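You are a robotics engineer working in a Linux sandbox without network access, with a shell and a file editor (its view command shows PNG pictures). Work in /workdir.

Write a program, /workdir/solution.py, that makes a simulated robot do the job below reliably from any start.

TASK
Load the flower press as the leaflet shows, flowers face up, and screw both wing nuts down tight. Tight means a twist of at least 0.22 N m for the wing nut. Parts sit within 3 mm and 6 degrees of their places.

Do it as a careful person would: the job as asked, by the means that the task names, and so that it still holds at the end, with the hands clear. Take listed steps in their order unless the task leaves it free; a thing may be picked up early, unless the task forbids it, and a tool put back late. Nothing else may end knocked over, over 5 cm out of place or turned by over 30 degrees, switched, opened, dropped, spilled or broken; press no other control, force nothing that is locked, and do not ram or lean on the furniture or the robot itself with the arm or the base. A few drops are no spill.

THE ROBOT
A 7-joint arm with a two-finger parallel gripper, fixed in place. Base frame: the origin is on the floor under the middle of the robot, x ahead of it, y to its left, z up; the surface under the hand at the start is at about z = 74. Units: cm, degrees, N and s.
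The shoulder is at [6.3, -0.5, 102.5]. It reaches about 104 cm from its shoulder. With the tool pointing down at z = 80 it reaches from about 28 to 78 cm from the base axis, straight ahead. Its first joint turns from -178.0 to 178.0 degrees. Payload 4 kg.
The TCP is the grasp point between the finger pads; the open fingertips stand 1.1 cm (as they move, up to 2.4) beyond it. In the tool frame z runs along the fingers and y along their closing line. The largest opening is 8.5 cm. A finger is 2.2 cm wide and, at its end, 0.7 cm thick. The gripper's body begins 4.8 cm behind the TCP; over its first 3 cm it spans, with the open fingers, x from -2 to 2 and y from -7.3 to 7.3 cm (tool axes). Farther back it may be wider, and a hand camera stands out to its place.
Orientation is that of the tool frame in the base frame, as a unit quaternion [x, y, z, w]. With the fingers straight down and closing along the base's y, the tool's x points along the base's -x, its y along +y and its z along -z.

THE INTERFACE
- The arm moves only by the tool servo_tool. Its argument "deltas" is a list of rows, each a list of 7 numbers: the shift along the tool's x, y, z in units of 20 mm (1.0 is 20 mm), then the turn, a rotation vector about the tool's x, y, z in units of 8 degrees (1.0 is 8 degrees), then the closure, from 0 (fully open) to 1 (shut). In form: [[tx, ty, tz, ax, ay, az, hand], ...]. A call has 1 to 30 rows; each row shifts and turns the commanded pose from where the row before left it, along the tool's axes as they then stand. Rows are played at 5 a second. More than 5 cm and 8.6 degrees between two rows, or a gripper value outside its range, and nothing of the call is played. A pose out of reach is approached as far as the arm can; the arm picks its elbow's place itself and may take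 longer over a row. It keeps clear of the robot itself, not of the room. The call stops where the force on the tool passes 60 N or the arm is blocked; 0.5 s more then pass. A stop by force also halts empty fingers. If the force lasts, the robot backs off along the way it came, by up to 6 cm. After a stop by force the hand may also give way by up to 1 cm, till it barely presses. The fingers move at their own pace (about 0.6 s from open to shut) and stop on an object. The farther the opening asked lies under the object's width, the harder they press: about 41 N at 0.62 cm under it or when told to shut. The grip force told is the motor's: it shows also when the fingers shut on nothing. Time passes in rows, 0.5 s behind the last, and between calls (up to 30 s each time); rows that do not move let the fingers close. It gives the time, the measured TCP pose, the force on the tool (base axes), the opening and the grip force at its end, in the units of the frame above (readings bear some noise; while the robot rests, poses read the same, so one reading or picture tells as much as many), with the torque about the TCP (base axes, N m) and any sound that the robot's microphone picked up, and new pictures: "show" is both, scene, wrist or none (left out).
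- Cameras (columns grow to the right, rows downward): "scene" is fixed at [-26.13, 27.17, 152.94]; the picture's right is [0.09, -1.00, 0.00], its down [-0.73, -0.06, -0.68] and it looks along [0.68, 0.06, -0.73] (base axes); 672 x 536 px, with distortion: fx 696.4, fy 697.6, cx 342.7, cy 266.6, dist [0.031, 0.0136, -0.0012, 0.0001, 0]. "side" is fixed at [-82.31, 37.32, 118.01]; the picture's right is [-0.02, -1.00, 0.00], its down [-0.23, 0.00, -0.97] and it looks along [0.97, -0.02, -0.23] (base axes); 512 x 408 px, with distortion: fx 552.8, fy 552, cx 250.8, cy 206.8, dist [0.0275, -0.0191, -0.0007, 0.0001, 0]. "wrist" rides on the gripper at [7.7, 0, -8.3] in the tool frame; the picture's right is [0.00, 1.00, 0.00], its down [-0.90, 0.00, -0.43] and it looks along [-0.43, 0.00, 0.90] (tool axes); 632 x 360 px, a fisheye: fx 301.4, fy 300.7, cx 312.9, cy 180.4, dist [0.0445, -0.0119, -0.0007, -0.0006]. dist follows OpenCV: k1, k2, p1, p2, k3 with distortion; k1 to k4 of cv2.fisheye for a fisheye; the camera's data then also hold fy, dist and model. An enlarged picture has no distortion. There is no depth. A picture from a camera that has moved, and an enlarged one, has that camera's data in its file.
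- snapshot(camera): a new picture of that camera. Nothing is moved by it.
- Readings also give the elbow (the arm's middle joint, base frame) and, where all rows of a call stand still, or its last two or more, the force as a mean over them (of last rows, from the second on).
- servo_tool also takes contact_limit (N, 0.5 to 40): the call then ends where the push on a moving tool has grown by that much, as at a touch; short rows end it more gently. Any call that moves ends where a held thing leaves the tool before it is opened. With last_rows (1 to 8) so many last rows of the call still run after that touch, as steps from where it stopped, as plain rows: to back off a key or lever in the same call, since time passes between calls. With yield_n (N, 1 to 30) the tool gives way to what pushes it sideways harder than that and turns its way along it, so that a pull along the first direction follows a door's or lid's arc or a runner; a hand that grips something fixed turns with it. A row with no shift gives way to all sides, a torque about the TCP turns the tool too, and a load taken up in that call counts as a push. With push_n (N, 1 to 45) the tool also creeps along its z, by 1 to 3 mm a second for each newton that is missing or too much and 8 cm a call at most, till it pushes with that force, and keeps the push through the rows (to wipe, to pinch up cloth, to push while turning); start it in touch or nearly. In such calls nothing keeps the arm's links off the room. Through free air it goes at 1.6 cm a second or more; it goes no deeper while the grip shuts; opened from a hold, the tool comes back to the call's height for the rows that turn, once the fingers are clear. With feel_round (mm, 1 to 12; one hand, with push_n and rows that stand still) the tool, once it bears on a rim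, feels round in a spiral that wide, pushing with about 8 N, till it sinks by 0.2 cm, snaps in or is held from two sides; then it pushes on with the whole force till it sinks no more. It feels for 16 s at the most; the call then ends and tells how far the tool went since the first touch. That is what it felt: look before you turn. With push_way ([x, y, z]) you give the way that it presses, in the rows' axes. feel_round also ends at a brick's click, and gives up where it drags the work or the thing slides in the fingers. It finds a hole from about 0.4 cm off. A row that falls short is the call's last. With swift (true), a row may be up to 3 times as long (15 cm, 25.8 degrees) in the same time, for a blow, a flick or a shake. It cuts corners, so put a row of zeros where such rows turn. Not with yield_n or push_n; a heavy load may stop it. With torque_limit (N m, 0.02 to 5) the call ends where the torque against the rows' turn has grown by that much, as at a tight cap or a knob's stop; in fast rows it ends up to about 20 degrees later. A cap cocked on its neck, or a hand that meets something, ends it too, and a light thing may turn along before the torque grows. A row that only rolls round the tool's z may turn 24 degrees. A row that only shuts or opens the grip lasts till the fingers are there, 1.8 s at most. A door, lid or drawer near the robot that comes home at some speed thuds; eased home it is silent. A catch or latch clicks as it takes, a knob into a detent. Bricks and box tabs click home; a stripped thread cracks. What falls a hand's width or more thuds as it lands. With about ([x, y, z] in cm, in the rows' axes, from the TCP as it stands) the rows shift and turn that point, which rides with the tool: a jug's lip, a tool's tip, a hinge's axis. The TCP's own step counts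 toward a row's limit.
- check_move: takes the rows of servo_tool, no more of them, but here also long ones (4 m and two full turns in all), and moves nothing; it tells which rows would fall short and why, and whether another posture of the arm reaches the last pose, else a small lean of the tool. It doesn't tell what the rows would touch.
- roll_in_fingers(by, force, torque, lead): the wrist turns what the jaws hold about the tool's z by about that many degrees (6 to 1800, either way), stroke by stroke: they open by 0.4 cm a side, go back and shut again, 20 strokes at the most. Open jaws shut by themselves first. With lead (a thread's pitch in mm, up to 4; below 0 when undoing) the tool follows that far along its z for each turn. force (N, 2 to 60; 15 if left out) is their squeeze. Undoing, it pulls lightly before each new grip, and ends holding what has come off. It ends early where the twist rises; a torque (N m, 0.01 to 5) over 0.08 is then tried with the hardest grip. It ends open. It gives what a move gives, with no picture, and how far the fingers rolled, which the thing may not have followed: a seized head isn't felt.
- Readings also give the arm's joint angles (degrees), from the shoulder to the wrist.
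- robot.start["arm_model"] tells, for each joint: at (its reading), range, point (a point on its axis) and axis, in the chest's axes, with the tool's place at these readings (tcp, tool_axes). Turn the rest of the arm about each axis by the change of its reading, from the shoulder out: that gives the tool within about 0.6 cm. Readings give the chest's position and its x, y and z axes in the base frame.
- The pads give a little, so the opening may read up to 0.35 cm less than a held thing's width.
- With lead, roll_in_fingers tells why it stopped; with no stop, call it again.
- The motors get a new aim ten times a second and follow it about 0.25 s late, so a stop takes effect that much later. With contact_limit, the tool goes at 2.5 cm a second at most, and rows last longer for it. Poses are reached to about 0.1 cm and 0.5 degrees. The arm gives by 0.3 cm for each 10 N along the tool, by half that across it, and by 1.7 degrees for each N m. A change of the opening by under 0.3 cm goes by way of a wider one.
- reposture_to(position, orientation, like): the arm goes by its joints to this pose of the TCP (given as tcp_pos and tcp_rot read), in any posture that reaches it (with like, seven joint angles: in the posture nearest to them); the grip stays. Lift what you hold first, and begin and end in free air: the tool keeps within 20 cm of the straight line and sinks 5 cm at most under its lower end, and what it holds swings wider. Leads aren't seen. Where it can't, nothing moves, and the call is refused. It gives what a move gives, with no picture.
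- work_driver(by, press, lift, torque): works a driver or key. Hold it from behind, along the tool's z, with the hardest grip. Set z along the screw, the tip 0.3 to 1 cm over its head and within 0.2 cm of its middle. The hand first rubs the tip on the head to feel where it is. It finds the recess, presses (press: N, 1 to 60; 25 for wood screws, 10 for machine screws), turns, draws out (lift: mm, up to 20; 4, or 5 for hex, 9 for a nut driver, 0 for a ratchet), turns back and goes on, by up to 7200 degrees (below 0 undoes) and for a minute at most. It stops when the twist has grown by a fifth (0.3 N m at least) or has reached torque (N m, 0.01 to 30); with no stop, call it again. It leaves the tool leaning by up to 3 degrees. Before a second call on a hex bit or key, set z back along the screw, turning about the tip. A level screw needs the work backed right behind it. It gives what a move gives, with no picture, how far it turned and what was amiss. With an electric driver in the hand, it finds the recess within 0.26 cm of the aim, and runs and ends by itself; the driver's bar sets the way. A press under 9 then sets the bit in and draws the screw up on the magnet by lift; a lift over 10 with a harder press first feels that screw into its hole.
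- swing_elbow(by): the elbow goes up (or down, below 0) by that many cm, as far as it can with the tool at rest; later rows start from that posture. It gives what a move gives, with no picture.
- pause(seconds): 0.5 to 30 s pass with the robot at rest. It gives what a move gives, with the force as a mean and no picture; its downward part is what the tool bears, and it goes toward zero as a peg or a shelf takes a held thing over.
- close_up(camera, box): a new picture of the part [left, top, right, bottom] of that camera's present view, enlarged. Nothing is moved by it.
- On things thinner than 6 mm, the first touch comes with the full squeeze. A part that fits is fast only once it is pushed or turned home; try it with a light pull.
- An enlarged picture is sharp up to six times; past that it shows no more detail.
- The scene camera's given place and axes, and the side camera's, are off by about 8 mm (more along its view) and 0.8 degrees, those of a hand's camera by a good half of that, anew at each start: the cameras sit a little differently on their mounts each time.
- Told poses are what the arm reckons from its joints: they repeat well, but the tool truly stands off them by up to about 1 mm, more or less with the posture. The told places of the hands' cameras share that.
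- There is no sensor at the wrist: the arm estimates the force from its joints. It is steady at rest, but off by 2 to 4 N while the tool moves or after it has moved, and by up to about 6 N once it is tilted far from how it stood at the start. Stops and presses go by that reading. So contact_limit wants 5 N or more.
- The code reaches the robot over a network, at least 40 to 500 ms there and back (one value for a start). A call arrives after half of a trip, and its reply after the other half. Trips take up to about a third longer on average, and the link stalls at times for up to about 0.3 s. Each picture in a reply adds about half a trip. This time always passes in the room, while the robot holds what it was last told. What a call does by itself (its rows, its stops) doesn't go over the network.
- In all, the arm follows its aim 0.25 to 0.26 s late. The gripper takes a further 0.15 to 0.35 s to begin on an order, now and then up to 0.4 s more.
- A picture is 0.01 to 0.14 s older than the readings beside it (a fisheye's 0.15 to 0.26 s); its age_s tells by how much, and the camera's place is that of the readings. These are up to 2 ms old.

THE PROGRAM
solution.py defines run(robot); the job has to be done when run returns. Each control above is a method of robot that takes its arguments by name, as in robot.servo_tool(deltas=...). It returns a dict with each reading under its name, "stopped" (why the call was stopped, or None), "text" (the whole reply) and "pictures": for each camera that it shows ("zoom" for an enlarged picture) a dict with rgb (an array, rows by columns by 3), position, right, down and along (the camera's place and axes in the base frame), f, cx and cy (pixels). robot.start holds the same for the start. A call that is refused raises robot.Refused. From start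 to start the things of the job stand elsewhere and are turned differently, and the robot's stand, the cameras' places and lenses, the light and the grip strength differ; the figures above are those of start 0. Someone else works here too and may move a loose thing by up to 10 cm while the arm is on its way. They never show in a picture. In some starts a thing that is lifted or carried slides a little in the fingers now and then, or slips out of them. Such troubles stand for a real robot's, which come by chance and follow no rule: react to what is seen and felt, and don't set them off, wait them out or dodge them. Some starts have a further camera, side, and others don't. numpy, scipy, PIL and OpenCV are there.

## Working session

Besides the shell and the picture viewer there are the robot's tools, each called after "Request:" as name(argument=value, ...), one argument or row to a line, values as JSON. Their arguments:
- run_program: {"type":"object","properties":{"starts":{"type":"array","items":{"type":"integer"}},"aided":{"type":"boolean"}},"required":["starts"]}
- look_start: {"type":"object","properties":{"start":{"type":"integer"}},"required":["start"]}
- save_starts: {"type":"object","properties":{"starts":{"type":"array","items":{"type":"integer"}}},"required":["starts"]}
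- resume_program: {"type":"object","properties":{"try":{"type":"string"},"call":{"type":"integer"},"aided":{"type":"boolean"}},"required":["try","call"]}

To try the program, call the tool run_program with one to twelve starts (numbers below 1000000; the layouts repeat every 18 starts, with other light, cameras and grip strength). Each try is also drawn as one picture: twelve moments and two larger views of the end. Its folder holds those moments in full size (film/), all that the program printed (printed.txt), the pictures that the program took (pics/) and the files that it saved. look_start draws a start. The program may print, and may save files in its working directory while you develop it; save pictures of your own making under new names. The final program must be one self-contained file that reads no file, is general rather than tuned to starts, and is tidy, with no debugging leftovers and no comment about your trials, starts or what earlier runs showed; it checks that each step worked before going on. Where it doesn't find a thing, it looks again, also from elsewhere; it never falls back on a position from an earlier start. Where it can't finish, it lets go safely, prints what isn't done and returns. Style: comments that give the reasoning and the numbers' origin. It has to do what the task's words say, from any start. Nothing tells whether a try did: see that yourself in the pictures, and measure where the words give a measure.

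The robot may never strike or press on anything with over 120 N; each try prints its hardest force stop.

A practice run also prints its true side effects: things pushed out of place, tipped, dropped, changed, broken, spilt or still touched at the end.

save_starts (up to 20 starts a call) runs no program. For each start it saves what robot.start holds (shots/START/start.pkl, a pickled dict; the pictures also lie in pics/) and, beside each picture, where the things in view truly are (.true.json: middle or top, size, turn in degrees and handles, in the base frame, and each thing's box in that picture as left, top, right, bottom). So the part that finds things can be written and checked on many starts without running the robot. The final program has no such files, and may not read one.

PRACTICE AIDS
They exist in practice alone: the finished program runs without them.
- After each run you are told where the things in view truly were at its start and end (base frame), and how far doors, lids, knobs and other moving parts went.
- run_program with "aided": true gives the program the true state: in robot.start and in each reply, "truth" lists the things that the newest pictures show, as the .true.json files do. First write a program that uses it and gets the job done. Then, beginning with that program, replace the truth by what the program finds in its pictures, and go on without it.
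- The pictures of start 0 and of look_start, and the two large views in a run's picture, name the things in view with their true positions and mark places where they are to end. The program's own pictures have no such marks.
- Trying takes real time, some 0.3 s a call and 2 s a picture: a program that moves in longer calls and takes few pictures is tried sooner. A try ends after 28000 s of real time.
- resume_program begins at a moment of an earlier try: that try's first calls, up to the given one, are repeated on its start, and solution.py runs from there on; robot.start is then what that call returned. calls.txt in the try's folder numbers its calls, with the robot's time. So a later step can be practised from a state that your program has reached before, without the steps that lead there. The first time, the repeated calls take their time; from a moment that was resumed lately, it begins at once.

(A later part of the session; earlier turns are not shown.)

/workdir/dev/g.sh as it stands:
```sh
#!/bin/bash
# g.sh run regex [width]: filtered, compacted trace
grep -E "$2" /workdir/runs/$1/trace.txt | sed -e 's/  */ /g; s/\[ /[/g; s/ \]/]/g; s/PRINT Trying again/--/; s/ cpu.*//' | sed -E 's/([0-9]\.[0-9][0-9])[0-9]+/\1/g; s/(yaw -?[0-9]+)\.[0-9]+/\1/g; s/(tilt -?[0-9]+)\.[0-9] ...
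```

```bash
cd /workdir && sed -n 1,170p src/d_finding.py; cat dev/off.py; cat tmp/t.py
```

```text
# ---------------------------------------------------------------- finding things without knowing where they are

def overhead(view, image, frame, half, cell):
    """The image as seen from straight above, on a square in the frame's plane; and where that is in sight."""
    ticks = np.arange(-half, half + cell / 2, cell)
    points = apply(frame, np.dstack([*np.meshgrid(ticks, ticks), np.zeros((len(ticks),) * 2)]))
    shown = view.shows(points[::3, ::3].reshape(-1, 3)).reshape(points[::3, ::3].shape[:2])
    shown = cv2.resize(shown.astype(np.uint8), points.shape[:2], interpolation=cv2.INTER_NEAREST)
    return sample(image, view.project(points)), shown


def peaks(score, least, apart):
    """The rows and columns of the score's best places, best first, no two within so many cells."""
    score, found = score * (score >= cv2.dilate(score, np.ones((5, 5)))), []
    while score.max() > least and len(found) < 24:
        row, column = np.unravel_index(score.argmax(), score.shape)
        found.append((row, column))
        cv2.circle(score, (int(column), int(row)), apart, 0, -1)
    return found


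def find_plates(view, frame, half):
    """Frames on the upper faces of 15 x 5 cm plates with two dark holes that lie near the frame's plane."""
    cell = 0.2
    image, shown = overhead(view, view.contrast(0.8), frame, half, cell)
    size, middle = shown.shape, (len(shown) - 1) / 2
    brightness = image[..., 0]
    hole = np.tanh((cv2.blur(brightness, (9, 9)) - cv2.blur(brightness, (3, 3))).clip(0) / 0.25)
    hole = cv2.dilate(hole, np.ones((5, 5))) * shown

    def at(values, x, y):
        return np.roll(values, (-round(y / cell), -round(x / cell)), axis=(0, 1))

    def step(values, x, y):
        aside = np.sign([x, y]) * 0.5
        return np.tanh(np.linalg.norm(at(values, x + aside[0], y + aside[1])
                                      - at(values, x - aside[0], y - aside[1]), axis=2) / 0.4)

    best, angles = np.zeros(size, np.float32), np.zeros(size)
    for angle in range(0, 180, 5):
        warp = cv2.getRotationMatrix2D((middle, middle), angle, 1)
        turned, holes = cv2.warpAffine(image, warp, size), cv2.warpAffine(hole, warp, size)
        lengthwise, crosswise = cv2.blur(turned, (65, 3)), cv2.blur(turned, (3, 19))
        sides = sum(step(lengthwise, 0, way * 2.5) + step(crosswise, way * 7.5, 0) for way in (-1, 1))
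        score = sides / 4 * np.sqrt(np.minimum(at(holes, STUD_X, 0), at(holes, -STUD_X, 0)))
        score = cv2.warpAffine(score, warp, size, flags=cv2.WARP_INVERSE_MAP | cv2.INTER_LINEAR)
        angles[score > best] = angle
        best = np.maximum(best, score)
    return [frame @ level(((column - middle) * cell, (row - middle) * cell, 0), angles[row, column])
            for row, column in peaks(best, 0.4, 20)]


def board_from_plates(plates, z):
    """The board's frame that puts most of these plates on its risers, and how many that are."""
    places, risers = np.array([plate[:2, 3] for plate in plates]), raised(np.array(RISERS), 0)
    best = (None, 0)
    for plate, riser in itertools.product(plates, risers):
        frame = level((*plate[:2, 3], z), heading(plate[:3, 0]))
        if frame[:2, 1] @ frame[:2, 3] < 0:
            frame = frame @ turn(EZ, 180)
        frame = frame @ shift(*-riser)
        for tolerance in (4.0, 2.0):  # a plate's own heading is good to 3 degrees, or 3 cm at the other column
            gaps = np.linalg.norm(places[:, None] - apply(frame, risers)[:, :2], axis=2)
            near = gaps.min(axis=1) < tolerance
            seen, known = places[near] @ [1, 1j], risers[gaps.argmin(axis=1)[near], :2] @ [1, 1j]
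            if near.sum() > 1:
                rotation = np.vdot(known - known.mean(), seen - seen.mean())
                origin = seen.mean() - np.exp(1j * np.angle(rotation)) * known.mean()
                frame = level((origin.real, origin.imag, z), np.degrees(np.angle(rotation)))
        # Only a column with both its end risers taken tells the rows apart.
        if near.sum() > best[1] and np.ptp(known.imag) > 20:
            best = (frame, near.sum())
    return best


def plate_looks(view, face):
    """Of a plate's upper face: log brightness, log red/green, log green/blue, and how much pattern it bears."""
    def logs(xs, ys):
        points = raised(np.array(list(itertools.product(xs, ys))), 0)
        return np.log(sample(view.rgb, view.project(apply(face, points))[None])[0] + 5)

    r, g, b = np.median(logs(np.arange(-7, 7.1, 0.5), (-2.05, 2.05)), axis=0)
    middle = logs(np.arange(-4, 4.1, 0.2), np.arange(-1.4, 1.5, 0.2))
    off_colour = np.linalg.norm(np.diff(middle) - [g - r, b - g], axis=1) > 0.15
    return np.array([(r + g + b) / 3, r - g, g - b, min(off_colour.mean(), 0.1)])


def sight_plates(views, frame, half):
    """For each plate that the views show near this plane: a list of (view, pose of its upper face, looks)."""
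    plates = []
    for view in views:
        for face in find_plates(view, frame, half):
            fits = []
            for name in ("felt pad", "lid"):
                at = search(SHAPES[name], face @ shift(z=-THICKNESS[name]), view, [0.3, 0.3, 0.9, 0, 0, 3], 0.15)
                at, share = fit(SHAPES[name], at, [view], 0.25, [1, 1, 1, 5, 5, 5])
                fits.append((share, at @ shift(z=THICKNESS[name])))
                if share < 0.35:
                    break
            share, face = max(fits, key=lambda entry: entry[0])
            if share > 0.65 and view.shows(apply(face, raised(rectangle(-6, 6, -2, 2), 0))).all():
                face = face if face[:3, 0] @ frame[:3, 0] > 0 else face @ turn(EZ, 180)
                same = [seen for seen in plates if distance(seen[0][1], face) < 2.5]
                if not same:
                    plates.append([(view, face, plate_looks(view, face))])
                elif same[0][-1][0] is not view:
                    same[0].append((view, face, plate_looks(view, face)))
    return plates


def find_fallen(views, name, frame, others):
    """Likely poses, the best first, of the upper face of such a plate that lies at any slant.

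    It is sought most closely round the frame's origin: poses are drawn by lot, and the best are bettered by
    ever smaller steps. A pose is good where the plate's colour just inside its outline gives way to another;
    that counts for little where one of the other plates, which are known, accounts for it.
    """
    border = np.array([(x, y, 0, np.sign(y)) for x in np.arange(-6, 6.1, 1.5) for y in (-2.5, 2.5)]
                      + [(x, y, np.sign(x), 0) for x in (-7.5, 7.5) for y in (-1.4, 0, 1.4)])
    colour, lots = 2.5 * np.array(LOOKS[name][:2], np.float32), np.random.default_rng(0)

    unexplained = [np.ones(view.rgb.shape[:2], np.float32) for view in views]
    for (view, mask), other in itertools.product(zip(views, unexplained), others):
        corners = view.project(apply(other.at, other.shape.corners)).astype(np.int32)
        cv2.fillConvexPoly(mask, cv2.convexHull(corners), 0.4)

    def poses_of(values):
        poses = np.tile(np.eye(4), (len(values), 1, 1))
        poses[:, :3, :3] = Rotation.from_euler("xyz", values[:, 3:], degrees=True).as_matrix()
        poses[:, :3, 3] = values[:, :3]
        return frame @ poses

    def merit(values, margin):
        poses, merits = poses_of(values), []
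        points = moved(poses, raised(np.vstack([border[:, :2] + way * margin * border[:, 2:] for way in (-1, 1)]), 0))
        for view, mask in zip(views, unexplained):
            image = view.contrast(round(max(1, 0.4 * margin * view.pixels_per_cm(frame[:3, 3]))))
            pixels = view.project(points)
            inner, outer = np.split(sample(image, pixels), 2, axis=1)
            bleached = np.clip(inner[..., 1:] @ colour / (colour @ colour + 1e-6), 0.5, 1.3)[..., None] * colour
            own = np.exp(-np.square((inner[..., 1:] - bleached) / 0.35).sum(axis=2))
            own *= sample(mask, pixels[:, :len(border)])
            merits.append((own * np.tanh(np.linalg.norm(inner - outer, axis=2) / 0.3)).mean(axis=1))
        return np.sort(merits, axis=0)[-4:].mean(axis=0)  # any place shows in four views or more

    values = lots.uniform(-1, 1, (60000, 6)) ** [3, 3, 4, 3, 3, 1] * [30, 30, 6, 85, 60, 90]
    values[:, 2] += np.abs(np.sin(np.radians(values[:, 3:5]))) @ [2.5, 7.5] + 0.3  # no corner is under the board
    seeds = []
    for value in values[np.argsort(-np.concatenate([merit(some, 0.9) for some in np.split(values, 6)]))[:3000]]:
        if len(seeds) < 24 and all(np.abs((value - seed) / [3, 3, 3, 40, 15, 20]).max() > 1 for seed in seeds):
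            seeds.append(value)
    for margin in np.geomspace(0.9, 0.15, 16):
        steps = lots.normal(size=(len(seeds), 100, 6)) * np.linspace(0, margin, 100)[:, None] * [1, 1, 1, 22, 8, 8]
        tried = np.array(seeds)[:, None] + steps
        merits = merit(tried.reshape(-1, 6), margin).reshape(len(seeds), -1)
        seeds = tried[np.arange(len(seeds)), merits.argmax(axis=1)]
    return poses_of(seeds[np.argsort(-merits.max(axis=1))])


def fit_plate(name, at, views, reach):
    """As fit, for a plate in the four views that show most of it; its z is made to point up."""
    views = sorted(views, key=lambda view: -len(view.edge_points(SHAPES[name], at)[0]))[:4]
    at, share = fit(SHAPES[name], at, views, reach, [1, 1, 1, 10, 5, 5])
    return levelled(at if at[2, 2] > 0 else at @ shift(z=THICKNESS[name]) @ turn(EX, 180)), share


def tint(view, name):
    """For each pixel, how brassy (for a nut) or how red (for a buffer) it is: 0.5 on the part, 0.1 on wood."""
# offline helpers: exec(open('/workdir/dev/off.py').read())
exec(open('/workdir/dev/load.py').read())
import subprocess
def loadview(f,mount=None,white=None):
    d=pickle.load(open(f,'rb')); cam=d['camera'] if mount is None else d['tool']@mount
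    v=View({**d,'rgb':d['rgb']/(d['white'] if white is None else white)},cam,d['tool'],[s.placed(d['tool']) for s in finger_solids(d['gap'])+hand_solids(d['gap'])[:4]]); v.point=d['point']; v.name=f; return v
def state(run,k=0): return pickle.load(open(sorted(glob.glob(f'/workdir/runs/{run}/state_*'),key=lambda f:int(f.split('_')[-1][:-4]))[k],'rb'))
class Fake:
    def __init__(s,d): s.start=d
def settool(A,T): A.reading=dict(A.reading,tcp_pos=T[:3,3],tcp_rot=Rotation.from_matrix(T[:3,:3]).as_quat())
def offjob(run,n):
    st=int(run.split('start')[1])%18; J=Job(Fake(pickle.load(open(f'/workdir/shots/{st}/start.pkl','rb')))); d=pickle.load(open(f'/workdir/runs/{run}/state_{n}.pkl','rb'))
    J.board,J.press=d['board'],d['press']; J.arm.mount,J.arm.white=d['mount'],d['white']; J.loose=[Part(*p) for p in d['loose']]; J.fitted=[Part(*p) for p in d['fitted']]; return J
exec(open('/workdir/dev/off.py').read())
from multiprocessing import Pool
cv2.setNumThreads(1)
def one(run):
    d=state(run); n=int(sorted(glob.glob(f'/workdir/runs/{run}/state_*'),key=lambda f:int(f.split('_')[-1][:-4]))[0].split('_')[-1][:-4])
    J=offjob(run,n); fs=sorted(glob.glob(f'/workdir/runs/{run}/views/*'))[:7]
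    views=[]
    for f in fs:
        v=loadview(f,d['mount'],d['white'])
        if 'told' in d:
            T=inverse(d['told'][1])@v.tool@NOMINAL_MOUNT@inverse(d['told'][0]); v.tool=T; v.camera=T@d['mount']
        views.append(v)
    out=[];worst=1;wl=0
    for seen in J.plates_in(views):
        p=apply(inverse(J.board),seen[0][1][:3,3]); real=min(np.hypot(*(p[:2]-r)) for r in RISERS)<1
        un={k:np.linalg.norm(J.looks(seen)-v) for k,v in LOOKS.items()}
        name='lid' if not real or (p[0]>0 and p[1]>4) else 'felt pad' if p[0]<0 else min(PLATES[1:4],key=un.get)
        at,sh=best_of(fit_plate(name,face@shift(z=-THICKNESS[name]),views,.4) for _,face,_ in seen)
        if not real: out.append(f"GHOST {p.round(0)} n{len(seen)} {sh:.2f} u{un[name]:.2f}")
        elif name=='lid': out.append(f"lid n{len(seen)} {sh:.2f} u{un[name]:.2f}")
        else: worst=min(worst,sh); wl=max(wl,un[name])
    return f"{run[4:]} others {worst:.2f} u{wl:.2f} "+' '.join(out)
runs=[r.split('/')[-1] for r in sorted(glob.glob('/workdir/runs/03[234]_*')) if r[-11:]!='033_start50']
with Pool(4) as P:
    for l in P.imap(one,runs): print(l)
```

```bash
cd /workdir && cat src/b_models.py; cat dev/ed.py; cat dev/build.sh dev/exp.sh; ls runs | tail -14
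```

```text
# ---------------------------------------------------------------- the kit, as measured in close-ups
# Each part's frame is in the middle of its underside, with z up through its hole or holes.

STUD_X = 5.9            # the studs, and the holes of all plates, are this far from the middle
STUD_TOP, BASE_THICK = 6.7, 1.4
HUB_RADIUS, HUB_HEIGHT, WING_SPAN, WING_THICK = 0.663, 0.805, 3.44, 0.27
RING_RADIUS = 0.955     # buffers and washers alike
WING = [(0.5, 0.12), (1.19, 0.42), (1.71, 1.12), (1.72, 1.59), (1.39, 1.83), (0.96, 1.68), (0.5, 0.7)]
THICKNESS = {"felt pad": 0.4, "yellow card": 0.27, "blue card": 0.27, "pink card": 0.27, "lid": 1.0,
             "buffer": 0.8, "washer": 0.2}


def plate_shape(thickness):
    rims = [(x, z, 0.375, way) for x in (-STUD_X, STUD_X) for z, way in ((0, -1), (thickness, 1))]
    return Shape([box(-7.5, 7.5, -2.5, 2.5, 0, thickness)], rims, 0.4)


def ring_shape(thickness, use=None):
    return Shape([Prism(circle(RING_RADIUS), 0, thickness)], [(0, 0, 0.33, -1), (0, thickness, 0.33, 1)],
                 0.15, use=use)


SHAPES = {name: plate_shape(THICKNESS[name]) for name in ("felt pad", "yellow card", "blue card", "pink card", "lid")}
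SHAPES["buffer"] = ring_shape(THICKNESS["buffer"])
SHAPES["washer"] = ring_shape(THICKNESS["washer"], use=lambda p: p[2] > 0.19)  # its wall mirrors the wood
SHAPES["wing nut"] = Shape(
    [Prism(circle(HUB_RADIUS), 0, HUB_HEIGHT)]
    + [Prism(WING, -WING_THICK / 2, WING_THICK / 2, turn(EZ, a) @ turn(EX, 90)) for a in (0, 180)],
    [(0, 0, 0.33, -1), (0, HUB_HEIGHT, 0.33, 1)], 0.11)

PLATES, RINGS = ("felt pad", "yellow card", "blue card", "pink card", "lid"), ("buffer", "washer")
SMALL = (*RINGS, "wing nut")
# Log red/green and log green/blue, both less the grey felt's, and the share of the face that has a pattern.
LOOKS = {"felt pad": (0, 0, 0), "yellow card": (0.07, 0.45, 0.1), "blue card": (-0.2, -0.12, 0.1),
         "pink card": (0.17, -0.03, 0.1), "lid": (0.08, 0.16, 0.05)}


def stud_shape(places):
    """Studs in the press's frame: M6, chamfered to a 4 mm flat. Their upper 1 cm shows over a full stack."""
    return Shape([Prism(circle(0.301, (x, 0)), STUD_TOP - 1, STUD_TOP - 0.11) for x in places],
                 [(x, STUD_TOP, 0.2, 1) for x in places], 0.06, use=lambda p: p[2] > STUD_TOP - 0.99)


STUDS, STUD = stud_shape((-STUD_X, STUD_X)), stud_shape((0,))
PRESS = [box(-7.5, 7.5, -2.5, 2.5, 0, BASE_THICK),
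         *[Prism(circle(0.3, (x, 0), 8), 0, STUD_TOP) for x in (-STUD_X, STUD_X)]]

# The board's frame is on its face under the middle of the press, x along the press, y away from the robot.
TABLE_TOP, BOARD_THICK, RISER_HEIGHT = 74.0, 1.2, 0.8
RISERS = [(x, y) for x in (-22.5, 22.5) for y in (-17.8, -9.8, -1.8, 6.2)]
LEAFLET_Y = 12.4
LEAFLET = box(-21.4, 21.4, 0, 0.3, 0, 31, shift(y=LEAFLET_Y) @ turn(EX, -25))
BOARD = [box(-35, 35, -21.5, 31.5, -BOARD_THICK, 0), LEAFLET,
         box(-5.2, 5.2, -3.4, 3.4, 0, 0.7), box(-8.3, 8.3, -1.6, 1.6, 0, 0.7),              # the fences round the press
         *[box(x - 5.1, x + 5.1, y - 1.35, y + 1.35, 0, RISER_HEIGHT) for x, y in RISERS],
         *[Prism(circle(0.65, (x, -9.5), 8), 0, 1.05) for x in (-2.8, 2.8)],                # the washers' posts
         *[Prism(circle(0.3, (side * x, y), 8), 0, 0.45) for x, y in ((4.6, -16.6), (8.6, -9.6)) for side in (-1, 1)]]


# ---------------------------------------------------------------- the hand, in the tool frame

OPEN = 8.5
# The hand camera as the robot's description gives it; its true mount is found by calibration.
NOMINAL_MOUNT = shift(7.69, 0, -8.3) @ turn(EY, -25.45) @ turn(EZ, 90)
ACROSS = turn(EZ, 90) @ turn(EX, 90)  # for outlines that are drawn in the tool's y and z


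def fingertip(gap):
    """How far the fingertips stand beyond the TCP: they swing on 5.7 cm links (checked by touching the board)."""
    return np.sqrt(5.715 ** 2 - (gap / 2 - 0.6) ** 2) - 3.295


def fingertip_shape(gap):
    """The pads' front end edges as the hand camera sees them: rounding makes them look 0.3 cm short."""
    end = fingertip(gap) - 0.31
    pads = [box(-1.1, 1.1, gap / 2, gap / 2 + 0.65, end - 3.4, end, turn(EZ, a)) for a in (0, 180)]
    return Shape(pads, [], 0.04, use=lambda p: p[0] > 1.09 and p[2] > end - 0.01 and 0.1 < abs(p[1]) - gap / 2 < 0.55)


def finger_solids(gap):
    """The two pads and the fingers' ends behind them."""
    tip, inner = fingertip(gap), gap / 2
    back = [(inner + 0.2, tip - 4.5), (inner + 2.3, tip - 4.5), (inner + 1.4, tip - 1.2), (inner + 0.75, tip - 0.9),
            (inner + 0.2, tip - 0.9)]
    finger = [box(-1.1, 1.1, inner, inner + 0.72, tip - 3.75, tip), Prism(back, -0.8, 0.8, ACROSS)]
    return finger + [solid.placed(turn(EZ, 180)) for solid in finger]


def hand_solids(gap):
    """The rest, as the side camera shows it: links, palm, wrist, camera, plug, and the arm's own sensor."""
    tip, inner = fingertip(gap), gap / 2
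    links = Prism([(0.8, -10.5), (7.3, -9), (7.3, -7), (inner + 2.6, tip - 3.8), (inner + 0.3, tip - 3.8), (0.8, -8)],
                  -1.95, 1.95, ACROSS)
    return [links, links.placed(turn(EZ, 180)), box(-2, 2, -3, 3, -10.5, -4.8),
            Prism(circle(4.2, corners=10), -35, -10.5), box(4, 10.4, -1.7, 1.7, -13, -8.9),
            box(-5.1, -2.7, -1.7, 1.7, -13.2, -9), box(3.5, 8.7, -4.7, 4.7, -17.7, -14.7)]
def sub(f,a,b):
    f='/workdir/src/'+f; s=open(f).read(); assert s.count(a)==1,(f,a,s.count(a)); open(f,'w').write(s.replace(a,b))
#!/bin/bash
# the final program: the sources alone
cd /workdir; cat src/*.py > solution.py; python3 -m py_compile solution.py; wc -l solution.py
#!/bin/bash
# experiment: all sources + tracing + the given script
cd /workdir; cat src/*.py dev/vis.py dev/trace.py $1 > solution.py; python3 -m py_compile solution.py
033_start60
033_start61
034_start50
034_start62
034_start63
034_start64
034_start65
034_start66
034_start67
034_start68
034_start69
034_start70
034_start71
034_start72
```

```bash
cd /workdir && dev/g.sh 034_start71 'Trying|STEP|take|fallen|truth' 200 | head -60; ls runs/034_start71 | head -30
```

```text
>> take
FIT 77 take felt pad share 0.96 at [-22.5 -1.80 0.82] yaw 0 tilt 0 moved [0.01 -0.01 0.01] [0.2 -0.2 0.]
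FIT 78 take felt pad share 0.96 at [-22.5 -1.80 0.82] yaw 0 tilt 0 moved [0.01 -0.01 -0.05] [0.2 -0.2 0.]
>> take
FIT 83 take yellow card share 1.00 at [22.50 -9.76 0.83] yaw 0 tilt 0 moved [0.02 0.03 -0.00] [0.1 -0.3 0.]
FIT 84 take yellow card share 1.00 at [22.50 -9.76 0.83] yaw 0 tilt 0 moved [-0.02 -0.01 -0.00] [0.1 -0.3 0.]
--: the arm stopped short (stopped in row 7: the held thing left the tool; the commanded pose is now the measured one).
>> note_fallen yellow card
>> take
FIT 87 take yellow card share 0.97 at [19.37 -4.60 1.06] yaw 0 tilt 22 moved [0.00 0.01 0.07] [-0.3 0.1 0.]
FIT 88 take yellow card share 0.97 at [19.37 -4.60 1.06] yaw 0 tilt 22 moved [-0.00 0.00 -0.08] [-0.4 0.1 -0.]
!! take: the fingers did not close on the yellow card
--: the fingers did not close on the yellow card.
>> note_fallen yellow card
>> take
FIT 91 take yellow card share 0.92 at [19.45 -4.75 0.89] yaw -0 tilt 21 moved [0.03 -0.04 -0.06] [-0.7 0.3 -0.1]
FIT 92 take yellow card share 0.92 at [19.45 -4.75 0.89] yaw -0 tilt 21 moved [0.09 -0.08 -0.28] [-0.7 0.3 -0.1]
!! take: the fingers did not close on the yellow card
--: the fingers did not close on the yellow card.
>> note_fallen yellow card
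>> take
FIT 137 take yellow card share 1.00 at [19.38 -4.76 1.01] yaw -0 tilt 21 moved [0.02 -0.00 0.05] [-0.3 0.1 -0.1]
FIT 138 take yellow card share 1.00 at [19.38 -4.76 1.01] yaw -0 tilt 21 moved [-0.03 0.03 -0.09] [-0.3 0.1 -0.1]
!! take: the fingers did not close on the yellow card
--: the fingers did not close on the yellow card.
>> note_fallen yellow card
>> take
FIT 141 take yellow card share 0.99 at [19.41 -4.81 0.87] yaw -0 tilt 20 moved [0.02 -0.01 -0.01] [-0.7 0.3 -0.1]
FIT 142 take yellow card share 0.99 at [19.41 -4.81 0.87] yaw -0 tilt 20 moved [0.06 -0.07 -0.17] [-0.6 0.3 -0.1]
!! take: the yellow card has slipped from the fingers
--: the yellow card has slipped from the fingers.
>> note_fallen yellow card
>> take
FIT 145 take yellow card share 0.99 at [19.33 -4.87 0.92] yaw -0 tilt 20 moved [0.00 -0.01 0.02] [0.2 0.2 -0.]
FIT 146 take yellow card share 0.99 at [19.33 -4.87 0.92] yaw -0 tilt 20 moved [0.02 0.00 -0.04] [0.2 0.2 -0.]
>> take
FIT 147 take yellow card share 0.30 at [22.55 -9.77 1.71] yaw 1 tilt 2 moved [-0.02 -0.09 0.23] [1.9 -2. 1.8]
FIT 148 take yellow card share 0.31 at [22.18 -9.96 1.21] yaw 0 tilt 3 moved [-0.02 0.03 0.01] [3.3 -0.7 -0.1]
!! take: the yellow card is no longer where it was
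--: the yellow card is no longer where it was.
>> note_fallen yellow card
>> take
FIT 193 take yellow card share 0.96 at [21.88 -9.53 0.85] yaw 4 tilt 0 moved [-0.02 0.05 0.04] [-0. 0.2 -0.1]
FIT 194 take yellow card share 0.96 at [21.88 -9.53 0.85] yaw 4 tilt 0 moved [-0.02 0.05 -0.09] [-0. 0.2 -0.1]
>> take
FIT 199 take felt pad share 0.95 at [-22.52 6.17 0.81] yaw 0 tilt 0 moved [-0.02 -0.00 0.00] [-0.2 0.2 0.1]
FIT 200 take felt pad share 0.95 at [-22.52 6.17 0.81] yaw 0 tilt 0 moved [-0.02 -0.00 -0.06] [-0.2 0.2 0.1]
>> take
FIT 205 take blue card share 1.00 at [22.49 -17.80 0.85] yaw 0 tilt 0 moved [0.01 0.03 0.04] [-0.1 0.2 -0.1]
FIT 206 take blue card share 1.00 at [22.49 -17.80 0.85] yaw 0 tilt 0 moved [0.01 0.03 -0.02] [-0.1 0.2 -0.1]
>> take
FIT 211 take felt pad share 0.99 at [-22.55 -9.83 0.83] yaw 0 tilt 0 moved [-0.02 0.01 0.07] [-0.1 0.2 0.1]
FIT 212 take felt pad share 0.99 at [-22.55 -9.83 0.83] yaw 0 tilt 0 moved [-0.02 0.01 -0.06] [-0.1 0.2 0.1]
>> take
FIT 217 take pink card share 1.00 at [22.47 -1.77 0.84] yaw -0 tilt 0 moved [-0.03 0.01 0.05] [0. 0.2 -0.]
FIT 218 take pink card share 1.00 at [22.47 -1.77 0.84] yaw -0 tilt 0 moved [-0.03 0.01 -0.08] [0. 0.2 -0.]
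>> take
FIT 223 take felt pad share 0.99 at [-22.53 -17.81 0.85] yaw 0 tilt 0 moved [0.01 0.02 0.10] [0. 0.2 0.1]
FIT 224 take felt pad share 0.99 at [-22.53 -17.81 0.85] yaw 0 tilt 0 moved [0.01 0.02 -0.03] [0. 0.2 0.1]
>> take
calls.txt
film
film.png
fits
pics
printed.txt
solution.py
state_124.pkl
state_176.pkl
state_207.pkl
state_239.pkl
state_308.pkl
state_327.pkl
state_350.pkl
state_371.pkl
state_389.pkl
state_408.pkl
state_429.pkl
state_459.pkl
state_46.pkl
state_483.pkl
state_516.pkl
state_540.pkl
state_558.pkl
state_578.pkl
state_596.pkl
state_66.pkl
state_690.pkl
state_94.pkl
trace.txt
```

```bash
cd /workdir && cat src/f_planning.py; grep -n "yellow\|did not close" runs/034_start71/trace.txt | head -5; cat dev/c.sh; dev/c.sh 034_start71 80 135 170 | head -70
```

```text
# ---------------------------------------------------------------- keeping clear, and choosing a grasp

class Part:
    def __init__(self, name, at):
        self.name, self.at, self.shape = name, at, SHAPES[name]

    @property
    def middle(self):
        return apply(self.at, self.shape.middle)

    @property
    def solids(self):
        return [solid.placed(self.at) for solid in self.shape.solids]


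@functools.lru_cache(maxsize=None)
def hand_points(*gaps):
    """Points on the fingers' ends (close together) and on the rest of the hand, at each of these openings."""
    return (np.vstack([solid.skin(0.25) for gap in gaps for solid in finger_solids(gap)]),
            np.vstack([solid.skin(1.0) for solid in hand_solids(max(gaps)) + hand_solids(min(gaps))[:2]]))


class Ground:
    """How high things stand over each millimetre of the board and of the table round it."""
    CELL, HALF = 0.1, 50

    def __init__(self, board, solids):
        self.to_board, self.maps = inverse(board), {}
        self.heights = np.full((round(2 * self.HALF / self.CELL) + 1,) * 2, -BOARD_THICK, np.float32)
        for solid in solids:
            solid = solid.placed(self.to_board)
            (left, right), (top, bottom) = self.cells(np.array([solid.corners.min(axis=0), solid.corners.max(axis=0)]))
            columns, rows = np.meshgrid(np.arange(left, right + 1), np.arange(top, bottom + 1))
            feet = raised(np.column_stack([columns.ravel(), rows.ravel()]) * self.CELL - self.HALF, 0)
            enter, leave = solid.crossing(feet, feet + EZ)
            self.heights[rows, columns] = np.maximum(self.heights[rows, columns],
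                                                     np.where(enter < leave, leave, -np.inf).reshape(rows.shape))

    def cells(self, points):
        return np.clip(np.rint((points[:, :2] + self.HALF) / self.CELL).astype(int), 0, len(self.heights) - 1).T

    def lifts(self, at, points, berth):
        """How far each point, set at this pose, must rise to be over all that stands within berth cm of it."""
        if berth not in self.maps:
            size = 2 * round(berth / self.CELL) + 1
            self.maps[berth] = cv2.dilate(self.heights, cv2.getStructuringElement(cv2.MORPH_ELLIPSE, (size, size)))
        points = apply(self.to_board @ at, points)
        columns, rows = self.cells(points)
        return self.maps[berth][rows, columns] - points[:, 2]

    def lift(self, at, points, berth):
        return float(self.lifts(at, points, berth).max())

    def hand_lift(self, tool, *gaps):
        """The fingers' ends may come within 1 mm of things; the rest of the hand, less well known, within 4."""
        fingers, rest = hand_points(*gaps)
        return max(self.lift(tool, fingers, 0.1), self.lift(tool, rest, 0.4) + 0.4)


class Hold:
    """A part in the hand: its pose in the tool frame, its width there, and the opening that frees it."""

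    def __init__(self, name, at, width, opening):
        self.name, self.at, self.width, self.opening, self.shape = name, at, width, opening, SHAPES[name]

    def tool(self, at):
        """The tool's pose that puts the part at this one."""
        return at @ inverse(self.at)

    def lift(self, ground, at):
        return ground.hand_lift(self.tool(at), self.width, self.opening)

    def resting(self, lean):
        """The part's attitude when it is set upright but for so many degrees, by which the hand leans less."""
        return turn(unit(np.cross(self.at[2, :3], -EZ)), lean)

    def lean_left(self):
        """The least tilt at which the part gets near a flat surface before the hand does; None if it would topple.

        A nut falls back on its foot from 45 degrees, and a ring from 67; the limits leave 20 degrees of that.
        """
        fingers, rest = hand_points(self.width, self.opening)
        for lean in range(0, 25 if self.name == "wing nut" else 49, 8):
            tool, foot = self.tool(self.resting(lean)), apply(self.resting(lean), self.shape.corners)[:, 2].min()
            lowest = min(apply(tool, fingers)[:, 2].min(), apply(tool, rest)[:, 2].min() - 0.9)
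            if lowest > foot - self.drop and angle_between(tool[:3, 2], -EZ) < 56:
                return lean
        return None

    @property
    def drop(self):
        """From how high the part may be let go: a nut must not bounce over."""
        return 0.3 if self.name == "wing nut" else 0.7


def jaws(part):
    """The ways to take a part, in its frame.

    Each is (closing direction, width, where the pads bear: that line's middle and half its height, how far the
    fingertips should pass that middle, a cost).
    """
    name, up = part.name, part.at[2, :3]
    if name == "wing nut":
        ways = [(EY, 2 * HUB_RADIUS, 0.4 * EZ, 0.4, 0.25, 0), (EX, WING_SPAN, 1.35 * EZ, 0.24, 0.8, 0.9)]
        if abs(up[2]) < 0.3 and 0.1 < abs(up[0]) < 0.45:
            # On its side, with one wing raised, it is taken on the level; the lower wing's edge has to be passed.
            ways.append((unit(np.cross(up, EZ)), np.abs(up[:2]) @ (WING_THICK, WING_SPAN),
                         1.35 * EZ - (abs(up[0]) * WING_SPAN - WING_THICK) / 2 * up, 0.24, 0.3, 0.9))
        return ways
    half = THICKNESS[name] / 2
    if name in PLATES:
        # Taking it off its middle, or askew, brings a far plate within reach. Askew, its lower edge is the one
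        # that the fingertips have to pass.
        return [(apply(turn(EX, skew), EY), 5.0,
                 apply(shift(x, 0, half) @ turn(EX, skew), -2.5 * abs(np.sin(np.radians(skew))) * EZ),
                 half, half + 0.4, abs(x) / 6 + abs(skew) / 8)
                for x in (0, -1.6, 1.6, -3.2, 3.2, -4.8, 4.8, -6.4, 6.4) for skew in range(-28, 29, 4)]
    ways = [(apply(turn(EZ, angle), EX), 2 * RING_RADIUS, half * EZ, half, 0.3 if name == "buffer" else 0.35, 0)
            for angle in range(0, 180, 15)]
    return ways + [(EZ, 2 * half, half * EZ, 0, 0.55, 1.5)]


def attitudes(part, closing):
    """Tool axes that close along this direction of the part: square to the part, and leaning in steps."""
    for y in (part.at[:3, :3] @ closing, -part.at[:3, :3] @ closing):
        if abs(y[2]) < 0.65:
            down, square = (unit(way - (way @ y) * y) for way in (-EZ, -part.at[:3, 2]))
            for z in [square] + [apply(turn(y, lean), down) for lean in range(-56, 57, 7)]:
                if z @ down > 0.4:
                    yield pose(np.column_stack([np.cross(y, z), y, z]))


def pad_places(name, line, axis, depth):
    """Where the middle of the gripped line may lie on the pads, as (cost, way off their middle, way from their end).

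    line and the part's axis are given in the tool's axes.
    """
    depths = np.arange(depth, 0.17 if name == "washer" else -0.2, -0.05)
    for aside, deep in itertools.product((0, -0.35, 0.35, -0.7, 0.7, -0.85, 0.85, -0.95, 0.95), depths):
        # How well the pads cover the line: a point of it counts in full from 3 mm inside their edge.
        cover = np.clip(np.minimum(deep - line[:, 2], 1.1 - np.abs(line[:, 0] + aside)) / 0.3, 0, 1).mean()
        if cover > 0.15:
            yield 2 * (1 - cover) + abs(aside) + depth - deep, aside, deep
    # The pads' ends ride up on a washer that lies flat, but their corners catch it if they lean by 35 degrees
    # or more. With the camera uppermost it is then in full view.
    if name == "washer" and 0.55 < axis[0] < 0.7:
        yield 5.3 - 6 * axis[0], 0.06 * axis[0] - 1.1, -0.06 * axis[2]


def choose_grasp(part, arm, ground, next_step):
    """The best Hold on the part that the arm reaches and that keeps the hand clear, with the tool's pose; or None.

    next_step(hold) tells what it costs to go on from that hold; it is never below 0.
    """
    options = []
    for closing, width, middle, half, depth, cost in jaws(part):
        for attitude in attitudes(part, closing):
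            tool = shift(*apply(part.at, middle)) @ attitude
            if arm.reaches(tool @ shift(z=-2)):
                cost_here = (cost + (angle_between(tool[:3, 2], -EZ) / 45) ** 2 + (arm.roll(tool) / 300) ** 2
                             + angle_between(tool[:3, 2], -part.at[:3, 2]) / 200
                             + angle_between(tool[:3, 0], arm.tool[:3, 0]) / 1000)
                options.append((cost_here, tool, width, np.outer(np.linspace(-half, half, 5), part.at[:3, 2]), depth))
    best, best_cost = None, np.inf
    for cost, centred, width, line, depth in sorted(options, key=lambda option: option[0]):
        if cost >= best_cost:
            break
        places = pad_places(part.name, line @ centred[:3, :3], part.at[:3, 2] @ centred[:3, :3], depth)
        shifts = [(extra + (spare < 1) / 2, aside, deep, spare)
                  for extra, aside, deep in places for spare in (1.1, 0.6)]
        room = {}  # how deep the fingers can go at each place and opening, as far as is known
        for extra, aside, deep, spare in sorted(shifts):
            if cost + extra >= best_cost:
                break
            if deep > room.get((aside, spare), np.inf):
                continue
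            tool, gaps = centred @ shift(-aside, 0, deep - fingertip(width)), (width, width + spare)
            lift = ground.hand_lift(tool, *gaps)
            if lift > -0.02:
                room[aside, spare] = deep - lift
                continue
            if arm.reaches(tool) and ground.hand_lift(tool @ shift(z=-3), *gaps) < 0:
                extra += 0.4 * (ground.hand_lift(tool, width + spare + 1) > 0)  # room behind the fingers is better
                # The fingertips are rounded, so a shallow grip uses up the room that is left under them.
                tool = tool @ shift(z=float(np.clip(0.3 - deep, 0, 0.15)))
                hold = Hold(part.name, inverse(tool) @ part.at, *gaps)
                if hold.at[2, 2] > 0 and part.name in ("buffer", "washer"):  # either face of a ring may be its top
                    part_flipped = shift(z=THICKNESS[part.name]) @ turn(EX, 180)
                    hold.at = hold.at @ part_flipped
                total = cost + extra + next_step(hold)
                if total < best_cost:
                    best, best_cost = (hold, tool), total
            break
    return best
47:FIT 25 note_plates yellow card share 1.00 at [22.476 -9.967  0.798] yaw -0.37 tilt 0.37 moved [-0.002  0.011  0.012] [ 0.7 -0.1  0. ]
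48:FIT 26 note_plates yellow card share 1.00 at [22.475 -9.967  0.797] yaw -0.37 tilt 0.40 moved [ 0.019 -0.004  0.099] [ 0.2  0.8 -0.2]
49:FIT 27 note_plates yellow card share 1.00 at [22.476 -9.967  0.797] yaw -0.37 tilt 0.36 moved [-0.027  0.046  0.088] [1.  0.1 0. ]
50:FIT 28 note_plates yellow card share 1.00 at [22.475 -9.967  0.796] yaw -0.37 tilt 0.38 moved [-0.005  0.13   0.184] [ 0.6  0.8 -0.3]
169:GRASP yellow card w 5.00 open 6.10 tool [22.51  -9.807  2.526] yaw -179.99 tilt 180.00 roll -120 in hand [-0.     0.     1.695] yaw 180.00 tilt 180.00 next 0.0
#!/bin/bash
# c.sh run from to [width]: very compact trace
awk -v a="#$2 " -v b="#$3 " 'index($0,a){f=1} f{print} index($0,b){exit}' /workdir/runs/$1/trace.txt | grep -v "look r\|FIT.*best_pose\|^>>" | sed -e 's/  */ /g; s/\[ /[/g; s/ \]/]/g; s/\[.mean force.*//; s/ T\[[^]]*\]//; s/ j\[[^]]*\]//; s/ t[0-9.]* / /; s/; the commanded.*//; s/.push_way.: \[[^]]*\]//' | sed -E 's/([0-9]\.[0-9][0-9])[0-9]+/\1/g' | cut -c1-${4:-150}
 #80 grip n=1 p[55.49, 37.87, 91.34] F[1.6, -1.2, 1.0] gap 8.53 0.0 
 #81 follow n=16 p[40.7, 47.09, 98.11] F[2.5, -1.7, 0.4] gap 8.53 0.1 
 #83 follow n=16 p[37.19, 46.35, 98.09] F[0.6, -1.0, -0.6] gap 8.53 0.1 
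 #85 follow n=16 p[44.88, 42.76, 98.27] F[1.8, -1.4, 0.9] gap 8.53 0.1 
 #87 follow n=11 p[64.69, 22.97, 98.22] F[2.4, -0.3, 0.8] gap 8.53 0.0 
 #89 follow n=16 p[63.96, 19.42, 98.15] F[1.1, -1.6, 0.3] gap 8.53 0.0 
 #91 follow n=16 p[60.56, 27.29, 98.17] F[3.2, -0.8, -0.7] gap 8.53 0.0 
 #93 follow n=16 p[51.94, 34.27, 98.21] F[2.3, -0.8, 1.1] gap 8.53 0.0 
GRASP yellow card w 5.00 open 6.10 tool [12.98 -4.73 2.13] yaw -0.00 tilt 176.66 roll 70 in hand [6.39 -0.04 1.15] yaw -0.00 tilt 160.00 next 2.5
 #95 grip n=1 p[51.94, 34.26, 98.21] F[2.5, -0.2, 0.6] gap 6.12 0.0 
 #96 follow n=17 p[62.68, 26.6, 80.31] F[0.9, -1.4, -0.6] gap 6.12 0.1 
FIT 87 take yellow card share 0.97 at [19.37 -4.60 1.06] yaw 0.01 tilt 22.99 moved [0.00 0.01 0.07] [-0.3 0.1 0.]
FIT 88 take yellow card share 0.97 at [19.37 -4.60 1.06] yaw 0.01 tilt 22.98 moved [-0.00 0.00 -0.08] [-0.4 0.1 -0.]
 #98 follow n=11 {'contact_limit': 7} p[62.71, 26.74, 77.48] F[0.5, -1.6, -0.7] gap 6.12 0.0 
 #99 settle n=3 p[62.78, 26.7, 77.42] F[1.3, -1.2, -1.0] gap 6.12 0.0 
 #100 settle n=3 p[62.86, 26.75, 77.42] F[1.2, -1.3, -1.0] gap 6.12 0.1 
 #101 settle n=3 p[62.73, 26.74, 77.41] F[1.0, -1.3, -0.3] gap 6.12 0.1 
 #102 settle n=3 p[62.85, 26.75, 77.41] F[1.2, -1.2, -0.7] gap 6.12 0.1 
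 #103 settle n=3 p[62.78, 26.77, 77.4] F[1.6, -1.0, 0.2] gap 6.12 0.0 
 #104 grip n=1 p[62.83, 26.72, 77.5] F[1.7, -2.1, 2.6] gap 4.9 0.5 
!! take: the fingers did not close on the yellow card
!! fit_next: the fingers did not close on the yellow card
!! try_again: the fingers did not close on the yellow card
PRINT Trying again: the fingers did not close on the yellow card.
 #105 follow n=12 p[62.68, 26.68, 90.04] F[0.8, -1.3, 0.2] gap 4.83 0.0 
 #106 grip n=1 p[62.68, 26.68, 90.03] F[0.7, -1.4, 0.4] gap 8.53 0.1 
 #107 follow n=27 p[58.42, 37.75, 88.89] F[0.7, 0.0, 0.9] gap 8.53 0.0 
FIT 89 check_seated other share 0.89 at [0.00 -0.02 0.00] yaw -0.02 tilt 0.00 moved [0.00 0.02 0.] [0. 0. -0.]
FIT 90 check_seated yellow card share 0.89 at [0.05 -0.06 1.56] yaw 0.30 tilt 0.07 moved [0.01 -0.06 -0.23] [0. -0.1 0.3]
LOOKS [4.71 0.00 0.00 0.]
!! check_seated: the yellow card does not lie on its seat
 #109 follow n=6 p[58.41, 37.79, 91.34] F[0.4, -1.3, -0.7] gap 8.53 0.1 
 #110 grip n=1 p[58.41, 37.79, 91.34] F[0.3, -1.0, -0.6] gap 8.53 0.1 
 #111 follow n=16 p[51.97, 28.63, 98.23] F[2.0, -0.9, 0.0] gap 8.53 0.2 
 #113 follow n=16 p[60.51, 21.63, 98.19] F[1.7, -1.3, 0.3] gap 8.53 0.0 
 #115 follow n=16 p[63.99, 13.79, 98.16] F[0.3, -2.9, -0.1] gap 8.53 0.0 
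 #117 follow n=16 p[64.7, 17.31, 98.18] F[-0.3, -1.3, 1.3] gap 8.53 0.0 
 #119 follow n=11 p[44.98, 37.14, 98.23] F[1.3, -1.5, -0.1] gap 8.53 0.1 
 #121 follow n=16 p[37.16, 40.72, 98.13] F[0.3, -1.1, -0.8] gap 8.53 0.1 
 #123 follow n=16 p[40.66, 41.37, 98.13] F[1.1, -0.7, 0.4] gap 8.53 0.1 
GRASP yellow card w 5.00 open 6.10 tool [13.00 -4.82 2.10] yaw 179.92 tilt 177.97 roll -110 in hand [-6.39 0.04 1.15] yaw 180.00 tilt 160.00 next 2.5
 #125 grip n=1 p[40.66, 41.37, 98.14] F[1.3, -0.5, 0.2] gap 6.12 0.2 
 #126 follow n=13 p[62.76, 26.67, 80.21] F[1.6, 0.0, -0.2] gap 6.12 0.0 
FIT 91 take yellow card share 0.92 at [19.45 -4.75 0.89] yaw -0.05 tilt 21.29 moved [0.03 -0.04 -0.06] [-0.7 0.3 -0.1]
FIT 92 take yellow card share 0.92 at [19.45 -4.75 0.89] yaw -0.05 tilt 21.31 moved [0.09 -0.08 -0.28] [-0.7 0.3 -0.1]
 #128 follow n=12 {'contact_limit': 7} p[62.8, 26.64, 77.36] F[1.8, -0.7, -0.2] gap 6.12 0.1 
 #129 settle n=3 p[62.73, 26.58, 77.29] F[0.8, -0.1, 0.0] gap 6.12 0.1 
 #130 settle n=3 p[62.73, 26.58, 77.28] F[0.9, -0.1, 0.2] gap 6.12 0.1 
 #131 settle n=3 p[62.8, 26.63, 77.27] F[1.1, -0.3, 0.2] gap 6.12 0.0 
 #132 grip n=1 p[62.85, 26.59, 77.41] F[1.7, -1.1, 3.1] gap 4.83 0.8 
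!! take: the fingers did not close on the yellow card
!! fit_next: the fingers did not close on the yellow card
!! try_again: the fingers did not close on the yellow card
PRINT Trying again: the fingers did not close on the yellow card.
 #133 follow n=12 p[62.75, 26.61, 90.02] F[1.5, -1.2, -0.1] gap 4.83 0.1 
 #134 grip n=1 p[62.75, 26.61, 90.02] F[1.3, -1.2, -0.3] gap 8.53 0.1 
 #135 follow n=27 p[55.56, 40.68, 88.89] F[1.2, -1.9, 0.4] gap 8.53 0.1 
```

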